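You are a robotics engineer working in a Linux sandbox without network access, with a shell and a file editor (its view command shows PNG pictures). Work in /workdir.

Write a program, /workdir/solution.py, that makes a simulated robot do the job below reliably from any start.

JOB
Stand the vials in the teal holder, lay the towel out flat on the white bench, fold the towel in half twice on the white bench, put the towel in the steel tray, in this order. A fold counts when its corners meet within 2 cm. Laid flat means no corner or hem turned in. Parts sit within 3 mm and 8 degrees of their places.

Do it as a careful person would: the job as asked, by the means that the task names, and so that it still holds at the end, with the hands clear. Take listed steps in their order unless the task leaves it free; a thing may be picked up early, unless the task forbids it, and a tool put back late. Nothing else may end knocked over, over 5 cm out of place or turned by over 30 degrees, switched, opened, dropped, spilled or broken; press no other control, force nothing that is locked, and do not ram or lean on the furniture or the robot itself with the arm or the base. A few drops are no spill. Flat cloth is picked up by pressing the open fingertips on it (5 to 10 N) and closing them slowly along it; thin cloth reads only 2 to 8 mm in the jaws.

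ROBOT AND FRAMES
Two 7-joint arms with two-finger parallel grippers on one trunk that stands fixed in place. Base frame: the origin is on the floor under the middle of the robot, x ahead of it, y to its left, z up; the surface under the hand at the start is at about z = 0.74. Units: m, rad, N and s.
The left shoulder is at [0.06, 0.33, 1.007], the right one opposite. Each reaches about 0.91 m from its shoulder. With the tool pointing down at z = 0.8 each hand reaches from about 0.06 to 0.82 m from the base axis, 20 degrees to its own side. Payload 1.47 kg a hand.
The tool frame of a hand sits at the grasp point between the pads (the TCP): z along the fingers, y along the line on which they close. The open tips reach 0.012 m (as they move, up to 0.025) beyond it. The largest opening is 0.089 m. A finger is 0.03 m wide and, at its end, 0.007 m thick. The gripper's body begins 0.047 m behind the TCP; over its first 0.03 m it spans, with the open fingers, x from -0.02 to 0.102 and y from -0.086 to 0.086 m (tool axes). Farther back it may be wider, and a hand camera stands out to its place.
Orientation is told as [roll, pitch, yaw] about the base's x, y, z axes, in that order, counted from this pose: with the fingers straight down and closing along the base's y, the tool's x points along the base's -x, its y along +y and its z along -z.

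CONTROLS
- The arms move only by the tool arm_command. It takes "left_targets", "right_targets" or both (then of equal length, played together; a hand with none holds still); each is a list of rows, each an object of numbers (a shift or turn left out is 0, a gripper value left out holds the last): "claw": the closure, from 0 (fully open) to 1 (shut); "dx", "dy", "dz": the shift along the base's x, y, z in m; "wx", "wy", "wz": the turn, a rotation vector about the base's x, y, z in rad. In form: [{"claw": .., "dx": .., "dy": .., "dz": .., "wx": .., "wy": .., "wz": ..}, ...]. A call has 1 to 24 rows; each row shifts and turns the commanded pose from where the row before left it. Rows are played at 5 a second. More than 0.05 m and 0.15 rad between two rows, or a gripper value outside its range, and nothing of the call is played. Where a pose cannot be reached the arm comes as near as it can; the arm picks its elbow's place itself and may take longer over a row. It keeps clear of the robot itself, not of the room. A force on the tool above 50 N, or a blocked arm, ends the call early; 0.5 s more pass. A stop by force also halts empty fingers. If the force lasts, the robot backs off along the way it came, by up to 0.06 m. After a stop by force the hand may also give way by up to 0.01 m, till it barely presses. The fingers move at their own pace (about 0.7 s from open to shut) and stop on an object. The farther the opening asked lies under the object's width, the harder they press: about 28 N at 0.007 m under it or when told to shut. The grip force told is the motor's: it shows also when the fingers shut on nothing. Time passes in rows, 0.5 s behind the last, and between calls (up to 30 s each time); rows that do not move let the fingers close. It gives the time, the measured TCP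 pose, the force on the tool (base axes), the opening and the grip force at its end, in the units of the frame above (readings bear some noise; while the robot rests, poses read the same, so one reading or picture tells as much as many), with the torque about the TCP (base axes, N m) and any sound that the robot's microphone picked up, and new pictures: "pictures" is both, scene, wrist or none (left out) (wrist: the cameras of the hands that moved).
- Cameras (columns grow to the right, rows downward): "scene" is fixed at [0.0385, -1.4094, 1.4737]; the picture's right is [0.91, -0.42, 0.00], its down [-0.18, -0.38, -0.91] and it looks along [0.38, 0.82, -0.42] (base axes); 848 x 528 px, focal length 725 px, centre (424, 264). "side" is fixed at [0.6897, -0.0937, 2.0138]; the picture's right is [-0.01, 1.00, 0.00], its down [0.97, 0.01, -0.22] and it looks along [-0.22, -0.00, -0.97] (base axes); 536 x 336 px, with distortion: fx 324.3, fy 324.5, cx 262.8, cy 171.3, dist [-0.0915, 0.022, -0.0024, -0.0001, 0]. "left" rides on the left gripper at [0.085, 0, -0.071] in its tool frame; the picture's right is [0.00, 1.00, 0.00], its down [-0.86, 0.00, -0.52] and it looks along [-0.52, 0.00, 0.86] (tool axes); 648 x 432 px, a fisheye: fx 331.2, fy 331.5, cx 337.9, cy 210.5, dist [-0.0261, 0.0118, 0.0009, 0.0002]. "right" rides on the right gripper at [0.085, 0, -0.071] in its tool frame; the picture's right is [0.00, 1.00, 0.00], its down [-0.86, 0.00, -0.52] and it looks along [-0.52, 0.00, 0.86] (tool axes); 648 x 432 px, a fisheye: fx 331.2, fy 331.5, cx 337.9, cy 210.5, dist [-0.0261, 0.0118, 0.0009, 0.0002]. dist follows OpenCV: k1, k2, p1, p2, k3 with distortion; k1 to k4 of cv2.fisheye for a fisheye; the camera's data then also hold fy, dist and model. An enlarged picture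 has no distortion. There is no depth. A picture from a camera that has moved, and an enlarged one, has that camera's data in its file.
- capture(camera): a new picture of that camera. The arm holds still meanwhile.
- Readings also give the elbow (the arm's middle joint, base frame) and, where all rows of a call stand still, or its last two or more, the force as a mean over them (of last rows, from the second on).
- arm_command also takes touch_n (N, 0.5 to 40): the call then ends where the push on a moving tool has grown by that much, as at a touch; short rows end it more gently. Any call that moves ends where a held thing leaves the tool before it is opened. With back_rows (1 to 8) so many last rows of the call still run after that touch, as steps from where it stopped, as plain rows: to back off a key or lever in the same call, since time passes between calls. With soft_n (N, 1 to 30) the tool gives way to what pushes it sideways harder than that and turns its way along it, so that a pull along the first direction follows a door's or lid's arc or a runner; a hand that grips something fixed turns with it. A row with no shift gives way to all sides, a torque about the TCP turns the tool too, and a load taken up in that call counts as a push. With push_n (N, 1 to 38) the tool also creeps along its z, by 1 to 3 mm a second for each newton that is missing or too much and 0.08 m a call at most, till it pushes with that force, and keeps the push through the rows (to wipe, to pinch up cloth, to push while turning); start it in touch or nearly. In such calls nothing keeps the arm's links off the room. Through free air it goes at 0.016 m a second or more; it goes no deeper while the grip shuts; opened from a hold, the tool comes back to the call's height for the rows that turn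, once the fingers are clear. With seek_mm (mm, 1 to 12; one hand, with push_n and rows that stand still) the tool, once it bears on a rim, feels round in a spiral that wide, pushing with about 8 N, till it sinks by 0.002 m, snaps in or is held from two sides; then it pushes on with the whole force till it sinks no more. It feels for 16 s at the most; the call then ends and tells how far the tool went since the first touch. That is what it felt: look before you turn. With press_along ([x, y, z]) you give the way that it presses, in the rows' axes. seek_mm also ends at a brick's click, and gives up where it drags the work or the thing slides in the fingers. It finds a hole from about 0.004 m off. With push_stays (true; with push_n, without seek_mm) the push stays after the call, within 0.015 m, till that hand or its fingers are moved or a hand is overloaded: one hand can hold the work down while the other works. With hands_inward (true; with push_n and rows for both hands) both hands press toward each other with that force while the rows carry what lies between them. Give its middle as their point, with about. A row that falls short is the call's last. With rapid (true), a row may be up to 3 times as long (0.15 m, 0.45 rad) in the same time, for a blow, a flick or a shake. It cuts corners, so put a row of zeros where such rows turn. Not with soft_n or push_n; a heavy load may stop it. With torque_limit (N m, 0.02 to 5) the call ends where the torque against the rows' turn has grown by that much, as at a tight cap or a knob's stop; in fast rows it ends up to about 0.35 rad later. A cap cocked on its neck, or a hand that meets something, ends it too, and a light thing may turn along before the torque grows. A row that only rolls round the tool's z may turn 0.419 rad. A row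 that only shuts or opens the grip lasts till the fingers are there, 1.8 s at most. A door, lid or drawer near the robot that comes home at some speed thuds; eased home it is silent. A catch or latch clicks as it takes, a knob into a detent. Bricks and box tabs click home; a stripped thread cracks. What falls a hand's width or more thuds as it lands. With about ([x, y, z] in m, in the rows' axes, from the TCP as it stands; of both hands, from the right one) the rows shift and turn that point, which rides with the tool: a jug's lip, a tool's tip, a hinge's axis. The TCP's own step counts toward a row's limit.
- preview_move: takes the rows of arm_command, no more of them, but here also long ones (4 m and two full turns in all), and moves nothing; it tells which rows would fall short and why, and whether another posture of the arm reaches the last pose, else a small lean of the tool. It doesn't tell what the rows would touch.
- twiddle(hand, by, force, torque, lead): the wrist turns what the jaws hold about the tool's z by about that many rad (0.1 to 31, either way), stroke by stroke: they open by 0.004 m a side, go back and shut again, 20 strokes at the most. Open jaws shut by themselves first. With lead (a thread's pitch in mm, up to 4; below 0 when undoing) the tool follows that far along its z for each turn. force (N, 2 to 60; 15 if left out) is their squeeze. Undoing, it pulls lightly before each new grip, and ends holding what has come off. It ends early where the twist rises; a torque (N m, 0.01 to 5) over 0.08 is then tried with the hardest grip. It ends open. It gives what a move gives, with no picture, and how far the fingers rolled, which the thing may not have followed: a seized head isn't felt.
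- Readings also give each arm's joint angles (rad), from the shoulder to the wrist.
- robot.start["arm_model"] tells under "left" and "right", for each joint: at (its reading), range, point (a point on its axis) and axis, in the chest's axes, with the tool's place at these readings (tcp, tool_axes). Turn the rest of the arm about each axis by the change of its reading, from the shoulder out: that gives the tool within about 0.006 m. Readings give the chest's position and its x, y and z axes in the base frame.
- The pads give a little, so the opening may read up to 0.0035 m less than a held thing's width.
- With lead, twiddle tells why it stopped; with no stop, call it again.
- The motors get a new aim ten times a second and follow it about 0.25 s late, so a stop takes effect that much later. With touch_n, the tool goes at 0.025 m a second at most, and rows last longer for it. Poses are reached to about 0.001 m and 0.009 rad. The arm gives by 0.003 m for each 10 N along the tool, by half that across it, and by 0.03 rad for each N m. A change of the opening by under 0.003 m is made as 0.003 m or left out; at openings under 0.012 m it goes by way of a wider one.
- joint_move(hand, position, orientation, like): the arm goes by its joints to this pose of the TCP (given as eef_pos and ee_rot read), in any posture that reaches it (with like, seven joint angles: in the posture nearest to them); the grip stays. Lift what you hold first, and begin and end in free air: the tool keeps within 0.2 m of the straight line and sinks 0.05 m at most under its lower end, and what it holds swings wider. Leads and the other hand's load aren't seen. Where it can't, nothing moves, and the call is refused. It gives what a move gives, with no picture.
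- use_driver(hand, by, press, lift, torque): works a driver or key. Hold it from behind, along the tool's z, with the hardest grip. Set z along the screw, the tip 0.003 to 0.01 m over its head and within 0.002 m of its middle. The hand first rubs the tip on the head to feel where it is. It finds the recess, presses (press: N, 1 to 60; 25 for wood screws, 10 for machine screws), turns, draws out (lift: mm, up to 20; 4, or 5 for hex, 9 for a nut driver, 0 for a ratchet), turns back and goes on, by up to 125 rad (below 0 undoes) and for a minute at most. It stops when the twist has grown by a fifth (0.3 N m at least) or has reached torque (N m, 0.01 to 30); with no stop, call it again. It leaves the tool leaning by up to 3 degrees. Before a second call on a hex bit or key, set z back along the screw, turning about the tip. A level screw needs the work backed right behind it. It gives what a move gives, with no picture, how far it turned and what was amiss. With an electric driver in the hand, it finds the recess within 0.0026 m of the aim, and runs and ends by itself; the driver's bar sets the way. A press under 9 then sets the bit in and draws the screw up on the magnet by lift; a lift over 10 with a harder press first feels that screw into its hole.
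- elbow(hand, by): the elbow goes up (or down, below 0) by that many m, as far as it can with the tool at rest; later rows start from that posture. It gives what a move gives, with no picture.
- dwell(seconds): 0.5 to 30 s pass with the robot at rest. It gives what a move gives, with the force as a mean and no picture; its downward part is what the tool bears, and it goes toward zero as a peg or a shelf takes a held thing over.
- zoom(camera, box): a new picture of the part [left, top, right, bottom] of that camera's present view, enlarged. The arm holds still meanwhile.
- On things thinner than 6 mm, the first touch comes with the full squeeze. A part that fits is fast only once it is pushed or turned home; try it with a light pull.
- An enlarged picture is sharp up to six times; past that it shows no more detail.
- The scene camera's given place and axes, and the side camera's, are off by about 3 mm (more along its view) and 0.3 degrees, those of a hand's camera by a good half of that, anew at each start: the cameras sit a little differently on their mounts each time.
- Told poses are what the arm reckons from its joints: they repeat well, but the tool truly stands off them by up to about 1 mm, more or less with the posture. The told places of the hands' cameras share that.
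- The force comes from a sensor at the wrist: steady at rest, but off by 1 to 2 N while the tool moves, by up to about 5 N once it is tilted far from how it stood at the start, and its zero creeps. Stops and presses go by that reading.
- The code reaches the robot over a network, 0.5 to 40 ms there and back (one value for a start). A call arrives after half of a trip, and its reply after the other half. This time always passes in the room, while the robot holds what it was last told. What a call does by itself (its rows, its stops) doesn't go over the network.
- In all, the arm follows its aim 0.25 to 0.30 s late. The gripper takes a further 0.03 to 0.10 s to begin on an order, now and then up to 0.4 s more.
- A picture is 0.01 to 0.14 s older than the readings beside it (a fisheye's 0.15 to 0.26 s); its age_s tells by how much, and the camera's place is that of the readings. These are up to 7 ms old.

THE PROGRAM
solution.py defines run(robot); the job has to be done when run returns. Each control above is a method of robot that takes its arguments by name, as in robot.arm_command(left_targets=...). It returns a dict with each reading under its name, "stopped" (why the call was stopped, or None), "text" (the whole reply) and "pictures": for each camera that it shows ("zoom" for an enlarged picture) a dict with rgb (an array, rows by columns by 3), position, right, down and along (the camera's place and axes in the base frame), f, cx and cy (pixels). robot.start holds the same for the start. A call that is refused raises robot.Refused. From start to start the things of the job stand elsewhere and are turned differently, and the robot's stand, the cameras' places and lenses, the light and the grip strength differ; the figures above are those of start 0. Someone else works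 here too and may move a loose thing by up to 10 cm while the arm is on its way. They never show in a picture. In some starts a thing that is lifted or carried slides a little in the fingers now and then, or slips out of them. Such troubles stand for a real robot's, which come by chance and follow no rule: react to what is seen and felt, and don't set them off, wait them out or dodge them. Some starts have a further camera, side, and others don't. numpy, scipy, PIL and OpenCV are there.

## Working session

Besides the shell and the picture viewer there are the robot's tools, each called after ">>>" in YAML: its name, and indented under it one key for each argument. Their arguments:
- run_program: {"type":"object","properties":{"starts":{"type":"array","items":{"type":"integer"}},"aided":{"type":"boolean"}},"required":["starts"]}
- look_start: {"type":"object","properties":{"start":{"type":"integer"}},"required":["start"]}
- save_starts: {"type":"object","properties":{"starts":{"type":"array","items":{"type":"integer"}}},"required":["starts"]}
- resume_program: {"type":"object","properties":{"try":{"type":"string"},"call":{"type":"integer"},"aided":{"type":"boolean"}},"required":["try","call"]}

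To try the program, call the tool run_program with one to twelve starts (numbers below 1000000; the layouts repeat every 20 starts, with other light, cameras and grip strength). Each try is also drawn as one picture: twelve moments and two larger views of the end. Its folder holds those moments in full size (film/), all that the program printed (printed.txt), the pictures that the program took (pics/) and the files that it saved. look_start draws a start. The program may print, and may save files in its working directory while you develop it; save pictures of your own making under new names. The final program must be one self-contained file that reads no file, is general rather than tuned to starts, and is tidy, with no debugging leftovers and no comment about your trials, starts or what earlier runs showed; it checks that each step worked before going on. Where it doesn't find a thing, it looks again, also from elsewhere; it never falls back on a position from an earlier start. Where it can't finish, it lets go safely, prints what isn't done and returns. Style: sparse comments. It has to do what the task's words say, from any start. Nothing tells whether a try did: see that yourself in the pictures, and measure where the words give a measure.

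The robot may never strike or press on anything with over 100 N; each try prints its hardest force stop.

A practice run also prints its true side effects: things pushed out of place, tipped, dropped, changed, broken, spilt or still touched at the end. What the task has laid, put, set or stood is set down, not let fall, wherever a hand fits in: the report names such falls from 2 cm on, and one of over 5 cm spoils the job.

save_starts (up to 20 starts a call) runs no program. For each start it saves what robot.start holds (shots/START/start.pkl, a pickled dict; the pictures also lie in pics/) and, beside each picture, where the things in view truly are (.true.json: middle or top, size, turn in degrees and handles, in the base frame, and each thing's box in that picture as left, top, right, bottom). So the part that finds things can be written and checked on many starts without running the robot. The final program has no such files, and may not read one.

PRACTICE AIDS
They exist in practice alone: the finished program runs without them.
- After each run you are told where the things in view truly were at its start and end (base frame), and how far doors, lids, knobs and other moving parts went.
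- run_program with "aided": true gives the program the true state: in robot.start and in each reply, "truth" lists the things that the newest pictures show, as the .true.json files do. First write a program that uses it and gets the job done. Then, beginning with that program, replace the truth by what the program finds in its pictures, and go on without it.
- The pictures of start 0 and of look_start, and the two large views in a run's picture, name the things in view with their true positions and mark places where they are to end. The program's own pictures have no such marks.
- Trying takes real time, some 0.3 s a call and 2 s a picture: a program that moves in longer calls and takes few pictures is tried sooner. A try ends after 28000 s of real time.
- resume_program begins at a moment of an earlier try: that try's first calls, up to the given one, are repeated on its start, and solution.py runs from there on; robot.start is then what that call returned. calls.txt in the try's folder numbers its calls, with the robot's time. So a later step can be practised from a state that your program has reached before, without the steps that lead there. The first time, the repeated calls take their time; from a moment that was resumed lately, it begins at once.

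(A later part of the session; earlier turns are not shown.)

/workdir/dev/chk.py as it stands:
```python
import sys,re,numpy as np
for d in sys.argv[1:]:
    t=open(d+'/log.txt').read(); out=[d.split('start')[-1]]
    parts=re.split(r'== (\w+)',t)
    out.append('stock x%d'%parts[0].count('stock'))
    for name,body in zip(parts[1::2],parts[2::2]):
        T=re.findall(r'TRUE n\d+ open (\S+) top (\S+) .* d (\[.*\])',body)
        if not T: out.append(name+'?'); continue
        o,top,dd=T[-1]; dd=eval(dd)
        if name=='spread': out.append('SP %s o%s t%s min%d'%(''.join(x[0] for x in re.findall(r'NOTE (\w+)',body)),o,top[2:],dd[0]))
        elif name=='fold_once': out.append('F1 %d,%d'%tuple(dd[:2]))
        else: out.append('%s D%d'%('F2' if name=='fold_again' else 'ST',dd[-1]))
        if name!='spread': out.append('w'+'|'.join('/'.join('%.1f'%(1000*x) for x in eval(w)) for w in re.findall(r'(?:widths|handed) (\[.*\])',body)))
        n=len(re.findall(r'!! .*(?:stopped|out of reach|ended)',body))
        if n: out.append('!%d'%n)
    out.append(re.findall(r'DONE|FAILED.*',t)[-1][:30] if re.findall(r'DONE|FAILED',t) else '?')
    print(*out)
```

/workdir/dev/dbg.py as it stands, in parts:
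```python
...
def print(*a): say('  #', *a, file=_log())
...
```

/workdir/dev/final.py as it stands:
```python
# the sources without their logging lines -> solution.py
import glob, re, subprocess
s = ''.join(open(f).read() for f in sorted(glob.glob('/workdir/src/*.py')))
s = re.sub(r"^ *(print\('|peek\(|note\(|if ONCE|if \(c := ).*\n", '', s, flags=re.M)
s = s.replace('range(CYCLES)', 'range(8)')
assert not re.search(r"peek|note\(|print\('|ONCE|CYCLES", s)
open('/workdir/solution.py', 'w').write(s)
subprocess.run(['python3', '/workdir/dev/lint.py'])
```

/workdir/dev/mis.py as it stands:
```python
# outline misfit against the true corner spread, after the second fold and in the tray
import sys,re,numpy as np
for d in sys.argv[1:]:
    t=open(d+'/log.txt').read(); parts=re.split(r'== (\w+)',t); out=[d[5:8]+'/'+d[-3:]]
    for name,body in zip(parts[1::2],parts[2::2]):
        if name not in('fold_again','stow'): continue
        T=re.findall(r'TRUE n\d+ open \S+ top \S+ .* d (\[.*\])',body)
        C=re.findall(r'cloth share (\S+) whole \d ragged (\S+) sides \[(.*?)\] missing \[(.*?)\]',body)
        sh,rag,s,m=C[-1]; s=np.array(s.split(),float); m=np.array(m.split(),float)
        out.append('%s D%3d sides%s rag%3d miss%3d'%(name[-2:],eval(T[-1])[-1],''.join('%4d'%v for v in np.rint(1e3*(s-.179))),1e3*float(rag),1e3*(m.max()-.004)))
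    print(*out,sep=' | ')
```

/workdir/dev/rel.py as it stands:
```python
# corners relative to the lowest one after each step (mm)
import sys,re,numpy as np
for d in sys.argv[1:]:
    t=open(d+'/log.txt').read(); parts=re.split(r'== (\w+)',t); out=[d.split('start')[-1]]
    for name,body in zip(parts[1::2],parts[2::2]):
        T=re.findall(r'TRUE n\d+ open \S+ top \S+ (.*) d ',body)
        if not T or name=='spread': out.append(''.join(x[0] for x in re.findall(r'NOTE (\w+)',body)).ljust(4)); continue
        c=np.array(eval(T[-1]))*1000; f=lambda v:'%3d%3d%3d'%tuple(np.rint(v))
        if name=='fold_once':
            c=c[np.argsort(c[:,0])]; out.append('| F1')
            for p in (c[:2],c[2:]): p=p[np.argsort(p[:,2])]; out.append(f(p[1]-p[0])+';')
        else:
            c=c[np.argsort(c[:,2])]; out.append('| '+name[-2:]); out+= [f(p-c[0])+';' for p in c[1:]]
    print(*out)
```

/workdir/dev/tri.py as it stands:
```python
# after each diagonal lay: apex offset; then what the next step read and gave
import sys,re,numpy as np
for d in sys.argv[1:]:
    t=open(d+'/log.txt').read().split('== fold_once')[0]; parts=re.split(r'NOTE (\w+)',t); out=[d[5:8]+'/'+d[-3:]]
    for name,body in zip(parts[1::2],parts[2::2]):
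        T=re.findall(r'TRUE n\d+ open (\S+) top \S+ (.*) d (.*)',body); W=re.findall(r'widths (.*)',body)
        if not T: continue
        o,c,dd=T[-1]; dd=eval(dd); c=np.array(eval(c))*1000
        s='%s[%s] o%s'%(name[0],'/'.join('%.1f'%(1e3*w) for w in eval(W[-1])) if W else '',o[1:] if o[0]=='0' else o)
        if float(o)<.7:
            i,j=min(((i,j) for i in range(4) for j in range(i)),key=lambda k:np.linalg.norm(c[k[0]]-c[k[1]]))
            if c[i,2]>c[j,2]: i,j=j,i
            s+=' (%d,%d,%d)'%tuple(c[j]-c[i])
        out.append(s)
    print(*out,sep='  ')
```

>>> run_program:
  starts: [720,721,722,723,725,726,727,728,729,731,735,739]
  aided: true

```text
start 720: the program ran to its end; ended at 453 s after 250 calls; force stops 0; side effects: none; picture: runs/111_start720/film.png
truly, at the start (base frame, m): spore vial middle [0.261, 0.24, 0.774], turned -90.0 degrees; spore vial middle [0.261, 0.195, 0.774], turned -90.0 degrees; spore vial middle [0.261, 0.15, 0.774], turned -90.0 degrees; towel middle [0.473, 0.19, 0.761], its own corners [[0.473, 0.168, 0.741], [0.423, 0.067, 0.75], [0.546, 0.221, 0.741], [0.496, 0.336, 0.741]], 24% lying open; white bench top [0.543, -0.105, 0.74], turned -90.0 degrees; tray top [0.427, -0.415, 0.744], turned -90.0 degrees; steel tray middle [0.409, -0.415, 0.76], turned -90.0 degrees
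truly, at the end (base frame, m): spore vial middle [0.283, -0.37, 0.774], turned -90.0 degrees; spore vial middle [0.284, -0.415, 0.774], turned -90.0 degrees; spore vial middle [0.284, -0.459, 0.774], turned -90.0 degrees; towel middle [0.425, -0.414, 0.747], its own corners [[0.34, -0.334, 0.745], [0.336, -0.337, 0.755], [0.338, -0.328, 0.754], [0.341, -0.332, 0.745]], 26% lying open; white bench top [0.543, -0.105, 0.74], turned -90.0 degrees; tray top [0.427, -0.415, 0.744], turned -90.0 degrees; steel tray middle [0.409, -0.415, 0.76], turned -90.0 degrees

start 721: the program ran to its end; ended at 515 s after 275 calls; force stops 0; side effects: none; picture: runs/111_start721/film.png
truly, at the start (base frame, m): spore vial middle [0.261, 0.34, 0.774], turned -90.0 degrees; spore vial middle [0.261, 0.295, 0.774], turned -90.0 degrees; spore vial middle [0.261, 0.25, 0.774], turned -90.0 degrees; towel middle [0.473, 0.29, 0.761], its own corners [[0.473, 0.268, 0.741], [0.423, 0.167, 0.75], [0.546, 0.321, 0.741], [0.496, 0.436, 0.741]], 24% lying open; white bench top [0.543, -0.005, 0.74], turned -90.0 degrees; tray top [0.427, -0.315, 0.744], turned -90.0 degrees; steel tray middle [0.409, -0.315, 0.76], turned -90.0 degrees; measuring flask middle [0.809, 0.395, 0.845], turned -80.0 degrees
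truly, at the end (base frame, m): spore vial middle [0.284, -0.272, 0.774], turned -90.0 degrees; spore vial middle [0.284, -0.317, 0.774], turned -90.0 degrees; spore vial middle [0.285, -0.362, 0.774], turned -89.0 degrees; towel middle [0.427, -0.313, 0.748], its own corners [[0.346, -0.229, 0.745], [0.341, -0.232, 0.752], [0.342, -0.224, 0.749], [0.346, -0.228, 0.747]], 26% lying open; white bench top [0.543, -0.005, 0.74], turned -90.0 degrees; tray top [0.427, -0.316, 0.744], turned -90.0 degrees; steel tray middle [0.409, -0.316, 0.76], turned -90.0 degrees

start 722: the program ran to its end; ended at 522 s after 276 calls; force stops 0; side effects: none; picture: runs/111_start722/film.png
truly, at the start (base frame, m): spore vial middle [0.261, 0.34, 0.774], turned -90.0 degrees; spore vial middle [0.261, 0.295, 0.774], turned -90.0 degrees; spore vial middle [0.261, 0.25, 0.774], turned -90.0 degrees; towel middle [0.473, 0.29, 0.761], its own corners [[0.473, 0.268, 0.741], [0.423, 0.167, 0.75], [0.546, 0.321, 0.741], [0.496, 0.436, 0.741]], 24% lying open; white bench top [0.543, -0.005, 0.74], turned -90.0 degrees; tray top [0.427, -0.315, 0.744], turned -90.0 degrees; measuring flask middle [0.809, 0.395, 0.845], turned -80.0 degrees; steel tray middle [0.409, -0.315, 0.76], turned -90.0 degrees
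truly, at the end (base frame, m): spore vial middle [0.284, -0.269, 0.774], turned -91.0 degrees; spore vial middle [0.284, -0.315, 0.774], turned -89.0 degrees; spore vial middle [0.284, -0.36, 0.774], turned -89.0 degrees; towel middle [0.429, -0.316, 0.748], its own corners [[0.345, -0.235, 0.745], [0.337, -0.239, 0.755], [0.342, -0.231, 0.75], [0.345, -0.235, 0.747]], 27% lying open; white bench top [0.543, -0.005, 0.74], turned -90.0 degrees; tray top [0.427, -0.315, 0.744], turned -90.0 degrees; steel tray middle [0.409, -0.315, 0.76], turned -90.0 degrees

start 723: the program ran to its end; ended at 475 s after 252 calls; force stops 0; side effects: none; picture: runs/111_start723/film.png
truly, at the start (base frame, m): spore vial middle [0.261, 0.34, 0.774], turned -90.0 degrees; spore vial middle [0.261, 0.295, 0.774], turned -90.0 degrees; spore vial middle [0.261, 0.25, 0.774], turned -90.0 degrees; towel middle [0.473, 0.29, 0.761], its own corners [[0.473, 0.268, 0.741], [0.423, 0.167, 0.75], [0.546, 0.321, 0.741], [0.496, 0.436, 0.741]], 24% lying open; white bench top [0.543, -0.005, 0.74], turned -90.0 degrees; tray top [0.427, -0.315, 0.744], turned -90.0 degrees; steel tray middle [0.409, -0.315, 0.76], turned -90.0 degrees
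truly, at the end (base frame, m): spore vial middle [0.283, -0.271, 0.774], turned -90.0 degrees; spore vial middle [0.283, -0.316, 0.774], turned -117.0 degrees; spore vial middle [0.283, -0.361, 0.774], turned -90.0 degrees; towel middle [0.423, -0.317, 0.747], its own corners [[0.332, -0.241, 0.749], [0.346, -0.237, 0.745], [0.339, -0.232, 0.745], [0.333, -0.234, 0.746]], 27% lying open; white bench top [0.543, -0.005, 0.74], turned -90.0 degrees; tray top [0.426, -0.315, 0.744], turned -90.0 degrees; steel tray middle [0.408, -0.316, 0.76], turned -90.0 degrees

start 725: the program ran to its end; ended at 514 s after 267 calls; force stops 0; side effects: none; picture: runs/111_start725/film.png
truly, at the start (base frame, m): spore vial middle [0.261, 0.24, 0.774], turned -90.0 degrees; spore vial middle [0.261, 0.195, 0.774], turned -90.0 degrees; spore vial middle [0.261, 0.15, 0.774], turned -90.0 degrees; towel middle [0.473, 0.19, 0.761], its own corners [[0.473, 0.168, 0.741], [0.423, 0.067, 0.75], [0.546, 0.221, 0.741], [0.496, 0.336, 0.741]], 24% lying open; white bench top [0.543, -0.105, 0.74], turned -90.0 degrees; tray top [0.427, -0.415, 0.744], turned -90.0 degrees; steel tray middle [0.409, -0.415, 0.76], turned -90.0 degrees
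truly, at the end (base frame, m): spore vial middle [0.284, -0.371, 0.774], turned -91.0 degrees; spore vial middle [0.284, -0.416, 0.774], turned -91.0 degrees; spore vial middle [0.284, -0.461, 0.774], turned -90.0 degrees; towel middle [0.43, -0.413, 0.747], its own corners [[0.347, -0.333, 0.745], [0.338, -0.332, 0.751], [0.344, -0.328, 0.752], [0.348, -0.329, 0.749]], 26% lying open; white bench top [0.543, -0.105, 0.74], turned -90.0 degrees; tray top [0.427, -0.415, 0.744], turned -90.0 degrees; steel tray middle [0.409, -0.415, 0.76], turned -90.0 degrees

start 726: the program ran to its end; ended at 678 s after 362 calls; force stops 0; side effects: none; picture: runs/111_start726/film.png
truly, at the start (base frame, m): spore vial middle [0.311, 0.24, 0.774], turned -90.0 degrees; spore vial middle [0.311, 0.195, 0.774], turned -90.0 degrees; spore vial middle [0.311, 0.15, 0.774], turned -90.0 degrees; towel middle [0.523, 0.19, 0.761], its own corners [[0.523, 0.168, 0.741], [0.473, 0.067, 0.75], [0.596, 0.221, 0.741], [0.546, 0.336, 0.741]], 24% lying open; white bench top [0.593, -0.105, 0.74], turned -90.0 degrees; tray top [0.477, -0.415, 0.744], turned -90.0 degrees; steel tray middle [0.459, -0.415, 0.76], turned -90.0 degrees; measuring flask middle [0.859, 0.295, 0.845], turned -80.0 degrees
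truly, at the end (base frame, m): spore vial middle [0.335, -0.368, 0.774], turned -90.0 degrees; spore vial middle [0.335, -0.412, 0.774], turned -91.0 degrees; spore vial middle [0.334, -0.457, 0.774], turned -114.0 degrees; towel middle [0.477, -0.416, 0.748], its own corners [[0.392, -0.327, 0.748], [0.388, -0.335, 0.752], [0.398, -0.332, 0.745], [0.399, -0.33, 0.746]], 27% lying open; white bench top [0.593, -0.105, 0.74], turned -90.0 degrees; tray top [0.478, -0.414, 0.744], turned -90.0 degrees; steel tray middle [0.46, -0.414, 0.76], turned -90.0 degrees

start 727: the program ran to its end; ended at 762 s after 405 calls; force stops 0; side effects: none; picture: runs/111_start727/film.png
truly, at the start (base frame, m): spore vial middle [0.261, 0.34, 0.774], turned -90.0 degrees; spore vial middle [0.261, 0.295, 0.774], turned -90.0 degrees; spore vial middle [0.261, 0.25, 0.774], turned -90.0 degrees; towel middle [0.473, 0.29, 0.761], its own corners [[0.473, 0.268, 0.741], [0.423, 0.167, 0.75], [0.546, 0.321, 0.741], [0.496, 0.436, 0.741]], 24% lying open; white bench top [0.543, -0.005, 0.74], turned -90.0 degrees; tray top [0.427, -0.315, 0.744], turned -90.0 degrees; funnel lid middle [0.274, 0.725, 0.752], turned -90.0 degrees; funnel lid middle [0.284, 0.81, 0.752], turned -90.0 degrees; guard filter middle [0.399, 0.795, 0.765], turned -90.0 degrees; funnel lid middle [0.274, 0.895, 0.752], turned -90.0 degrees; steel tray middle [0.409, -0.315, 0.76], turned -90.0 degrees; filter funnel middle [0.519, 0.855, 0.771], turned -90.0 degrees
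truly, at the end (base frame, m): spore vial middle [0.283, -0.271, 0.774], turned -90.0 degrees; spore vial middle [0.283, -0.315, 0.774], turned -68.0 degrees; spore vial middle [0.283, -0.36, 0.774], turned -90.0 degrees; towel middle [0.426, -0.315, 0.748], its own corners [[0.333, -0.234, 0.756], [0.341, -0.234, 0.746], [0.341, -0.235, 0.745], [0.337, -0.243, 0.762]], 26% lying open; white bench top [0.543, -0.005, 0.74], turned -90.0 degrees; tray top [0.426, -0.315, 0.744], turned -90.0 degrees; steel tray middle [0.408, -0.315, 0.76], turned -90.0 degrees

start 728: the program ran to its end; ended at 744 s after 403 calls; force stops 0; side effects: ac towel is still touched; picture: runs/111_start728/film.png
truly, at the start (base frame, m): spore vial middle [0.261, 0.24, 0.774], turned -90.0 degrees; spore vial middle [0.261, 0.195, 0.774], turned -90.0 degrees; spore vial middle [0.261, 0.15, 0.774], turned -90.0 degrees; towel middle [0.473, 0.19, 0.761], its own corners [[0.473, 0.168, 0.741], [0.423, 0.067, 0.75], [0.546, 0.221, 0.741], [0.496, 0.336, 0.741]], 24% lying open; white bench top [0.543, -0.105, 0.74], turned -90.0 degrees; tray top [0.427, -0.415, 0.744], turned -90.0 degrees
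truly, at the end (base frame, m): spore vial middle [0.282, -0.368, 0.774], turned -90.0 degrees; spore vial middle [0.281, -0.413, 0.774], turned -90.0 degrees; spore vial middle [0.281, -0.458, 0.774], turned -90.0 degrees; towel middle [0.576, 0.011, 0.751], its own corners [[0.651, 0.104, 0.759], [0.658, 0.096, 0.752], [0.656, 0.098, 0.742], [0.652, 0.096, 0.741]], 24% lying open; white bench top [0.543, -0.105, 0.74], turned -90.0 degrees; tray top [0.425, -0.414, 0.744], turned -90.0 degrees; steel tray middle [0.407, -0.414, 0.76], turned -90.0 degrees; measuring flask middle [0.809, 0.295, 0.845], turned -80.0 degrees

start 729: the program ran to its end; ended at 816 s after 435 calls; force stops 0; side effects: ac towel is still touched; picture: runs/111_start729/film.png
truly, at the start (base frame, m): spore vial middle [0.261, 0.24, 0.774], turned -90.0 degrees; spore vial middle [0.261, 0.195, 0.774], turned -90.0 degrees; spore vial middle [0.261, 0.15, 0.774], turned -90.0 degrees; towel middle [0.473, 0.19, 0.761], its own corners [[0.473, 0.168, 0.741], [0.423, 0.067, 0.75], [0.546, 0.221, 0.741], [0.496, 0.336, 0.741]], 24% lying open; white bench top [0.543, -0.105, 0.74], turned -90.0 degrees; tray top [0.427, -0.415, 0.744], turned -90.0 degrees; measuring flask middle [0.809, 0.295, 0.845], turned -80.0 degrees; measuring cylinder middle [0.809, 0.515, 0.865], turned -100.0 degrees; steel tray middle [0.409, -0.415, 0.76], turned -90.0 degrees
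truly, at the end (base frame, m): spore vial middle [0.283, -0.37, 0.774], turned -91.0 degrees; spore vial middle [0.283, -0.415, 0.774], turned -90.0 degrees; spore vial middle [0.283, -0.46, 0.774], turned -90.0 degrees; towel middle [0.566, 0.015, 0.76], its own corners [[0.622, 0.106, 0.756], [0.632, 0.106, 0.744], [0.644, 0.109, 0.746], [0.613, 0.084, 0.749]], 20% lying open; white bench top [0.543, -0.105, 0.74], turned -90.0 degrees; tray top [0.427, -0.415, 0.744], turned -90.0 degrees; measuring flask middle [0.809, 0.295, 0.845], turned -80.0 degrees; steel tray middle [0.409, -0.415, 0.76], turned -90.0 degrees

start 731: the program ran to its end; ended at 461 s after 244 calls; force stops 0; side effects: none; picture: runs/111_start731/film.png
truly, at the start (base frame, m): spore vial middle [0.411, 0.29, 0.774], turned -90.0 degrees; spore vial middle [0.411, 0.245, 0.774], turned -90.0 degrees; spore vial middle [0.411, 0.2, 0.774], turned -90.0 degrees; towel middle [0.623, 0.24, 0.761], its own corners [[0.623, 0.218, 0.741], [0.573, 0.117, 0.75], [0.696, 0.271, 0.741], [0.646, 0.386, 0.741]], 24% lying open; white bench top [0.693, -0.055, 0.74], turned -90.0 degrees; tray top [0.577, -0.365, 0.744], turned -90.0 degrees; steel tray middle [0.559, -0.365, 0.76], turned -90.0 degrees
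truly, at the end (base frame, m): spore vial middle [0.434, -0.321, 0.774], turned -86.0 degrees; spore vial middle [0.434, -0.366, 0.774], turned -90.0 degrees; spore vial middle [0.434, -0.411, 0.774], turned -90.0 degrees; towel middle [0.573, -0.364, 0.748], its own corners [[0.487, -0.28, 0.756], [0.488, -0.292, 0.76], [0.487, -0.285, 0.745], [0.485, -0.281, 0.747]], 26% lying open; white bench top [0.693, -0.055, 0.74], turned -90.0 degrees; tray top [0.577, -0.366, 0.744], turned -90.0 degrees; steel tray middle [0.559, -0.366, 0.76], turned -90.0 degrees

start 735: the program ran to its end; ended at 708 s after 386 calls; force stops 0; side effects: none; picture: runs/111_start735/film.png
truly, at the start (base frame, m): spore vial middle [0.411, 0.29, 0.774], turned -90.0 degrees; spore vial middle [0.411, 0.245, 0.774], turned -90.0 degrees; spore vial middle [0.411, 0.2, 0.774], turned -90.0 degrees; towel middle [0.623, 0.24, 0.761], its own corners [[0.623, 0.218, 0.741], [0.573, 0.117, 0.75], [0.696, 0.271, 0.741], [0.646, 0.386, 0.741]], 24% lying open; white bench top [0.693, -0.055, 0.74], turned -90.0 degrees; tray top [0.577, -0.365, 0.744], turned -90.0 degrees; steel tray middle [0.559, -0.365, 0.76], turned -90.0 degrees
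truly, at the end (base frame, m): spore vial middle [0.434, -0.322, 0.774], turned -91.0 degrees; spore vial middle [0.433, -0.367, 0.774], turned -91.0 degrees; spore vial middle [0.434, -0.412, 0.774], turned -91.0 degrees; towel middle [0.575, -0.364, 0.748], its own corners [[0.488, -0.286, 0.745], [0.484, -0.284, 0.746], [0.483, -0.28, 0.749], [0.486, -0.288, 0.76]], 26% lying open; white bench top [0.693, -0.055, 0.74], turned -90.0 degrees; tray top [0.577, -0.366, 0.744], turned -90.0 degrees; steel tray middle [0.559, -0.366, 0.76], turned -90.0 degrees

start 739: the program ran to its end; ended at 542 s after 285 calls; force stops 0; side effects: none; picture: runs/111_start739/film.png
truly, at the start (base frame, m): spore vial middle [0.311, 0.39, 0.774], turned -90.0 degrees; spore vial middle [0.311, 0.345, 0.774], turned -90.0 degrees; spore vial middle [0.311, 0.3, 0.774], turned -90.0 degrees; towel middle [0.523, 0.34, 0.761], its own corners [[0.523, 0.318, 0.741], [0.473, 0.217, 0.75], [0.596, 0.371, 0.741], [0.546, 0.486, 0.741]], 24% lying open; white bench top [0.593, 0.045, 0.74], turned -90.0 degrees; tray top [0.477, -0.265, 0.744], turned -90.0 degrees; steel tray middle [0.459, -0.265, 0.76], turned -90.0 degrees
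truly, at the end (base frame, m): spore vial middle [0.332, -0.221, 0.774], turned -90.0 degrees; spore vial middle [0.333, -0.265, 0.774], turned -88.0 degrees; spore vial middle [0.333, -0.31, 0.774], turned -90.0 degrees; towel middle [0.477, -0.265, 0.748], its own corners [[0.385, -0.189, 0.76], [0.385, -0.184, 0.754], [0.388, -0.183, 0.746], [0.392, -0.187, 0.745]], 27% lying open; white bench top [0.593, 0.045, 0.74], turned -90.0 degrees; tray top [0.476, -0.265, 0.744], turned -90.0 degrees; steel tray middle [0.458, -0.265, 0.76], turned -90.0 degrees
```

```bash
cd /workdir; cp -r src old/src111; python3 dev/chk.py runs/111*; python3 dev/tri.py runs/111* | cut -c1-250; python3 dev/rel.py runs/111*; python3 dev/mis.py runs/111_start72[89]; grep -h 'holder seen' runs/111*/log.txt | cut -c1-90; python3 - <<'E'
import re,glob,numpy as np
for d in sorted(glob.glob('/workdir/runs/111*')):
    t=open(d+'/log.txt').read(); o=[d[-3:]]
    for sh,rag,m,op,top in re.findall(r'cloth share (\S+) whole \d ragged (\S+) sides \[.*?\] missing \[(.*?)\].*\n.*open (\S+) top (\S+)',t):
        o.append('[sh%s r%d m%d o%s t%s]'%(sh[1:],1e3*float(rag),1e3*max(map(float,m.split()))-4,op[1:],top[2:]) if float(sh)>.8 else sh[1:4])
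    print(*o)
E
```

```text
720 stock x2 SP ddhh o0.97 t756 min335 !3 F1 308,323 w2.8/1.6 SP h o0.99 t755 min340 !1 F1 2,9 w2.8/2.8 F2 D15 w2.8/2.4 ST D12 w4.0|4.8/4.0|4.4/4.8 DONE
721 stock x2 SP ddhhhhh o0.99 t757 min343 !9 F1 9,12 w2.9/2.9 F2 D14 w2.9/2.3 ST D9 w3.9|7.5/3.9|8.1/6.5 DONE
722 stock x2 SP dhdsdhh o0.96 t763 min339 !3 F1 19,19 w2.8/3.2 F2 D15 w2.4/2.4 ST D13 w4.0|6.4/4.0|4.8/4.8 DONE
723 stock x2 SP dhdhhh o0.98 t754 min344 !6 F1 11,18 w2.9/2.9 F2 D24 w2.9/2.3 ST D15 w4.3|4.9/4.3|4.3/4.3 DONE
725 stock x2 SP dh o0.98 t755 min343 !1 F1 85,103 w2.8/2.8|2.4 SP dh o0.98 t751 min348 !2 F1 3,7 w2.8/2.8 F2 D11 w2.4/2.4 ST D11 w4.0|5.2/4.0|4.8/6.8 DONE
726 stock x2 SP dhh o0.97 t756 min337 !3 F1 16,195 w2.8/2.8|2.1 SP dhhhhh o0.96 t756 min332 !9 F1 9,9 w2.8/2.8 F2 D16 w2.8/2.3 ST D13 w3.9|6.0/3.9|4.4/6.4 DONE
727 stock x2 SP dhh o0.99 t750 min331 !1 F1 54,155 w2.7/2.7|2.0 SP dhhsdhhh o0.97 t755 min332 !7 F1 2,19 w2.7/2.7 F2 D20 w2.7/2.3 ST D19 w4.3|6.2/3.9|4.7/5.9 DONE
728 stock x2 SP dhh o0.99 t755 min334 !2 F1 6,12 w2.8/2.8 F2 D176 w3.2/2.4|4.0 SP dhhsdhhh o0.97 t756 min339 !4 F1 6,7 w2.4/2.8 F2 D19 w2.8/2.4 stow? FAILED dev time limit
729 stock x2 SP dhh o0.98 t755 min339 !2 F1 71,127 w3.3/2.2|3.3 SP ddddsddh o0.91 t762 min258 !4 SP hhh o0.96 t755 min324 !2 F1 15,30 w3.0/2.2 F2 D34 w3.7/2.2 stow? FAILED dev time limit
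731 stock x2 SP dddhh o0.97 t752 min340 !2 F1 6,14 w2.7/2.7 F2 D26 w10.9/2.4|3.1/2.4 ST D17 w4.1|6.1/4.1|4.4/4.4 DONE
735 stock x2 SP dh o0.97 t752 min333 !1 F1 52,96 w2.7/2.7|3.6 SP dhhhhhhh o0.97 t758 min339 !12 F1 4,14 w2.7/2.7 F2 D18 w2.7/2.3 ST D15 w4.4|6.1/4.4|4.4/7.1 DONE
739 stock x2 SP dhdsdhh o0.97 t755 min330 !1 F1 9,15 w2.7/2.7 F2 D17 w2.7/2.4 ST D17 w5.6|6.0/5.6|4.8/4.8 DONE
111/720  d[2.0/2.0] o.27 (105,7,0)  d[3.6/3.6] o.44 (58,15,7)  h[2.8/3.2] o.75  h[2.4/1.6] o.97
111/721  d[2.9/1.6] o.41 (-6,35,40)  d[2.3/3.9] o.42 (-20,36,1)  h[2.9/2.9] o.79  h[2.3/2.9] o.80  h[8.3/2.9] o.90  h[2.9/2.9] o.93  h[2.3/2.9] o.99
111/722  d[2.8/1.6] o.53 (-87,-26,2)  h[2.4/2.8] o.43 (-79,105,1)  d[2.8/2.0] o.46 (-2,-8,1)  s[4.0] o.29 (4,2,1)  d[2.8/3.6] o.22 (-31,-63,29)  h[3.6/2.0] o.90  h[2.4/3.2] o.96
111/723  d[1.6/2.3] o.44 (-47,-50,5)  h[2.9/2.9] o.39 (76,33,2)  d[3.6/3.6] o.63 (37,-211,2)  h[2.3/4.3] o.82  h[8.5/2.9] o.94  h[2.9/2.9] o.98
111/725  d[2.0/1.6] o.49 (-64,-26,2)  h[2.8/2.8] o.98
111/726  d[3.9/2.1] o.49 (-87,-46,19)  h[2.8/2.1] o.84  h[2.8/2.8] o.97
111/727  d[3.1/2.0] o.56 (-93,-35,2)  h[2.7/3.1] o.99  h[2.7/2.7] o.99
111/728  d[2.4/1.6] o.45 (-53,5,3)  h[2.4/2.8] o.96  h[2.8/2.8] o.99
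111/729  d[3.3/1.5] o.52 (-65,-9,5)  h[11.5/3.3] o.98  h[3.0/3.3] o.98
111/731  d[3.7/2.0] o.33 (-84,28,1)  d[2.7/2.4] o.43 (-35,143,16)  d[10.5/4.1] o.44 (147,89,2)  h[2.4/2.7] o.92  h[2.4/2.7] o.97
111/735  d[3.2/2.1] o.48 (-71,-51,4)  h[3.2/2.3] o.97
111/739  d[2.0/2.0] o.52 (-85,-15,1)  h[2.7/2.7] o.39 (47,-72,6)  d[2.7/2.0] o.43 (11,130,42)  s[2.7] o.30 (-56,3,11)  d[2.0/2.4] o.43 (-68,33,1)  h[3.2/2.7] o.89  h[3.2/2.0] o.97
720 ddhh | F1  34348  5;  19351  1; h    | F1   0  2  1;  -5 -5  6; | in   2 -2  1;   4  3  8;  -7  7  9; | ow   1  2  0;  -2  6  9;  -4 -3 10;
721 ddhhhhh | F1  -2 10  6;  -2 -1  9; | in  -1  1  2;   2  4  5; -10  6  7; | ow   0  1  2;  -4  5  4;  -5 -3  7;
722 dhdsdhh | F1   2 -6 18;  -6 -2 18; | in  -2  0  2;   3  2  3;  -7  9  9; | ow   0  0  2;  -3  4  5;  -8 -4 10;
723 dhdhhh | F1   4  2 10; -12-13  3; | in  -3  6  1; -10-17  4; -10  7  4; | ow  -7  5  0; -13  3  1; -14 -4  4;
725 dh   | F1  28-99 10; 125-144  1; dh   | F1   2  2  1;   5 -3  4; | in   4 -1  3;   2 10  5;   7  3  6; | ow   1  4  4;  -9  1  6;  -3  5  7;
726 dhh  | F1 115158  0; -140-150  1; dhhhhh | F1  -4  2  8;   2 -9  2; | in  -2  3  1;   4  8  2;  -7 13  6; | ow   1  2  1;  -6  5  3; -10 -3  7;
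727 dhh  | F1 -54  5  4; -38-150  2; dhhsdhhh | F1  13-14  0;   1  2  1; | in   2  2  1;   3  9 10;  -8  8 16; | ow   0  1  1;  -8  1 11;  -4 -8 17;
728 dhh  | F1   3 10  5;   6  2  0; | in -26 40  1; 122110  8; 127121 15; dhhsdhhh | F1   5 -2  2;   7  1  1; | in   4  2  1;   6  0 10;   0  9 17;     
729 dhh  | F1  22-130  7;  74-105  5; ddddsddh hhh  | F1 -23 20  1; -14 -5  2; | in  12  3  1; -14-18  8;  -3  5 11;     
731 dddhh | F1  -2-12  7;   5  3  2; | in   5  3  2; -20  4 10;   6 -1 11; | ow  -2  4  2;   0  5 11;   1 -7 15;
735 dh   | F1 -56 78  6;   5-52  0; dhhhhhhh | F1  -8 10  5;   4  2  0; | in   0  9  0;   6  8  8;  -9 10 12; | ow  -4  2  1;  -5  6  4;  -2 -2 15;
739 dhdsdhh | F1   9  3  0;   6  9 11; | in   7  5  1;   3  7  7;   0  9 15; | ow  -4  4  1;  -7  3  9;  -7 -2 15;
  # holder seen (array([ 0.2806, -0.399 ]), array([0., 1.])) (array([ 0.2858, -0.4162]), a
  # holder seen (array([ 0.2836, -0.4106]), array([0., 1.])) (array([ 0.2858, -0.4162]), a
  # holder seen (array([ 0.2794, -0.3098]), array([-0.013 ,  0.9999])) (array([ 0.2847, -0
  # holder seen (array([ 0.2805, -0.3132]), array([0., 1.])) (array([ 0.2847, -0.3162]), a
  # holder seen (array([ 0.2826, -0.3043]), array([-0.,  1.])) (array([ 0.2853, -0.3139]),
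  # holder seen (array([ 0.2835, -0.311 ]), array([0., 1.])) (array([ 0.2853, -0.3139]), a
  # holder seen None (array([ 0.283 , -0.3174]), array([0., 1.]))
  # holder seen (array([ 0.2836, -0.3125]), array([0., 1.])) (array([ 0.283 , -0.3174]), a
  # holder seen (array([ 0.2817, -0.407 ]), array([-0.0122,  0.9999])) (array([ 0.2844, -0
  # holder seen (array([ 0.2828, -0.4126]), array([0., 1.])) (array([ 0.2844, -0.4149]), a
  # holder seen None (array([ 0.3349, -0.4163]), array([0.0088, 1.    ]))
  # holder seen None (array([ 0.3349, -0.4163]), array([0.0088, 1.    ]))
  # holder seen (array([ 0.2804, -0.3131]), array([-0.0143,  0.9999])) (array([ 0.2818, -0
  # holder seen (array([ 0.2819, -0.3162]), array([-0.,  1.])) (array([ 0.2818, -0.317 ]),
  # holder seen (array([ 0.4319, -0.3619]), array([0.0164, 0.9999])) (array([ 0.4322, -0.3
  # holder seen (array([ 0.4323, -0.3622]), array([0., 1.])) (array([ 0.4322, -0.3659]), a
  # holder seen (array([ 0.4333, -0.3665]), array([0., 1.])) (array([ 0.4336, -0.3679]), a
  # holder seen (array([ 0.4326, -0.3665]), array([-0.0132,  0.9999])) (array([ 0.4336, -0
  # holder seen (array([ 0.3304, -0.258 ]), array([0., 1.])) (array([ 0.3354, -0.2646]), a
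  # holder seen (array([ 0.3311, -0.2615]), array([-0.0095,  1.    ])) (array([ 0.3354, -0
720 .22 .25 .42 .72 [sh.952 r3 m2 o.97 t756] [sh.868 r7 m4 o.89 t763] [sh.952 r2 m4 o.99 t755] .24 .25
721 .22 .39 .41 .77 .78 [sh.873 r12 m2 o.90 t767] [sh.919 r3 m6 o.93 t759] [sh.947 r3 m3 o.99 t757] .24 .24
722 .22 .53 .41 .46 .28 .21 [sh.895 r19 m7 o.90 t766] [sh.948 r5 m5 o.96 t763] .25 .25
723 .22 .43 .37 .61 .79 [sh.917 r17 m16 o.94 t758] [sh.958 r3 m5 o.98 t754] .25 .25
725 .22 .48 [sh.961 r4 m4 o.98 t755] .34 .36 .52 [sh.971 r2 m1 o.98 t751] .25 .25
726 .22 .48 [sh.829 r43 m15 o.84 t773] [sh.970 r4 m3 o.97 t756] .48 .39 .44 .78 .79 [sh.828 r11 m13 o.85 t778] [sh.894 r8 m9 o.91 t760] [sh.960 r5 m4 o.96 t756] .25 .26
727 .22 .55 [sh.958 r3 m8 o.99 t753] [sh.963 r3 m9 o.99 t750] .48 .28 .42 .40 .41 .47 .62 [sh.940 r12 m11 o.95 t757] [sh.934 r6 m8 o.95 t757] [sh.956 r3 m7 o.97 t755] .25 .24
728 .22 .45 [sh.953 r7 m4 o.96 t754] [sh.965 r4 m4 o.99 t755] .26 .24 .39 .51 .50 .33 .42 [sh.943 r15 m19 o.95 t761] [sh.953 r4 m3 o.96 t756] [sh.965 r3 m3 o.97 t756] .25
729 .21 .50 [sh.952 r3 m6 o.98 t755] [sh.955 r3 m2 o.98 t755] .24 .19 .31 .32 .32 .32 .29 .40 .41 [sh.886 r11 m12 o.91 t762] [sh.917 r7 m12 o.94 t756] [sh.922 r7 m12 o.95 t758] [sh.923 r7 m11 o.96 t755] .24
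731 .23 .30 .42 .43 [sh.901 r18 m5 o.92 t767] [sh.943 r3 m2 o.97 t752] .25 .25
735 .24 .47 [sh.954 r3 m5 o.97 t752] .48 .33 .44 [sh.854 r38 m35 o.87 t764] [sh.818 r49 m21 o.83 t772] [sh.921 r29 m31 o.94 t758] [sh.922 r31 m15 o.93 t756] [sh.936 r23 m27 o.95 t756] [sh.940 r20 m28 o.95 t756] [sh.947 r4 m8 o.97 t758] .24 .24
739 .24 .51 .36 .42 .29 .41 [sh.868 r8 m12 o.89 t763] [sh.962 r3 m6 o.97 t755] .25 .25Traceback (most recent call last):
  File "/workdir/dev/mis.py", line 9, in <module>
    sh,rag,s,m=C[-1]; s=np.array(s.split(),float); m=np.array(m.split(),float)
               ~^^^^
IndexError: list index out of range
```

```bash
cd /workdir && ls && ls runs | tail -20 && grep -n "def lies_flat" -A25 src/f_towel.py && grep -n "def sight_rim" -A40 src/e_job.py && cat dev/final.py
```

```text
dev
old
pics
runs
shots
solution.py
src
start0
view
108_start705
108_start706
108_start707
108_start711
108_start712
108_start715
108_start719
109_start707
111_start720
111_start721
111_start722
111_start723
111_start725
111_start726
111_start727
111_start728
111_start729
111_start731
111_start735
111_start739
446:    def lies_flat(self, relaid):
447-        """Each laying leaves a low wave along the hem that was held, and the outline a little smaller."""
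448-        cloth = self.cloth
449-        return (cloth.misfit(TOWEL, TOWEL) < 0.025 and cloth.flaw < (0.012 if relaid else 0.006)
450-                and cloth.share > max(0.95 - 0.012 * relaid, 0.92))
451-
452-    def is_hem(self, a, b):
453-        v = Box(a.p, unit(b.p - a.p), None).local(self.cloth.outline)[:, 1]
454-        straight = min(v.max(), -v.min()) < 0.11 * norm(a.p - b.p)
455-        return straight and 0.7 < norm(a.p - b.p) / TOWEL < 1.05 and (self.lies_open() or not self.heaped)
456-
457-    def is_shunned(self, corner):
458-        return nearest(self.shunned, corner.p, 0.05) is not None
459-
460-    def choose_corners(self):
461-        """Two points of the outline that are likely to be corners of the towel, best the ends of one hem."""
462-        def merit(pair):
463-            a, b = pair.values()
464-            blunt = sum(max(0.0, c.angle - 1.7) for c in (a, b))
465-            shunned = sum(map(self.is_shunned, (a, b)))
466-            far = sum(max(0.0, norm(c.p - shoulder(hand)[:2]) - 0.71) for hand, c in pair.items())
467-            slant, abreast = unit(a.p - b.p)
468-            return (self.is_hem(a, b) * (1.6 + 0.6 * slant) + 6 * min(norm(a.p - b.p), 0.34) + abreast
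469-                    - 2 * blunt - (1.0 if self.lies_open() else 0.3) * shunned - 15 * far)
470-
471-        print('corners', [(c.p.round(3).tolist(), round(c.angle, 2)) for c in self.cloth.corners()])
```

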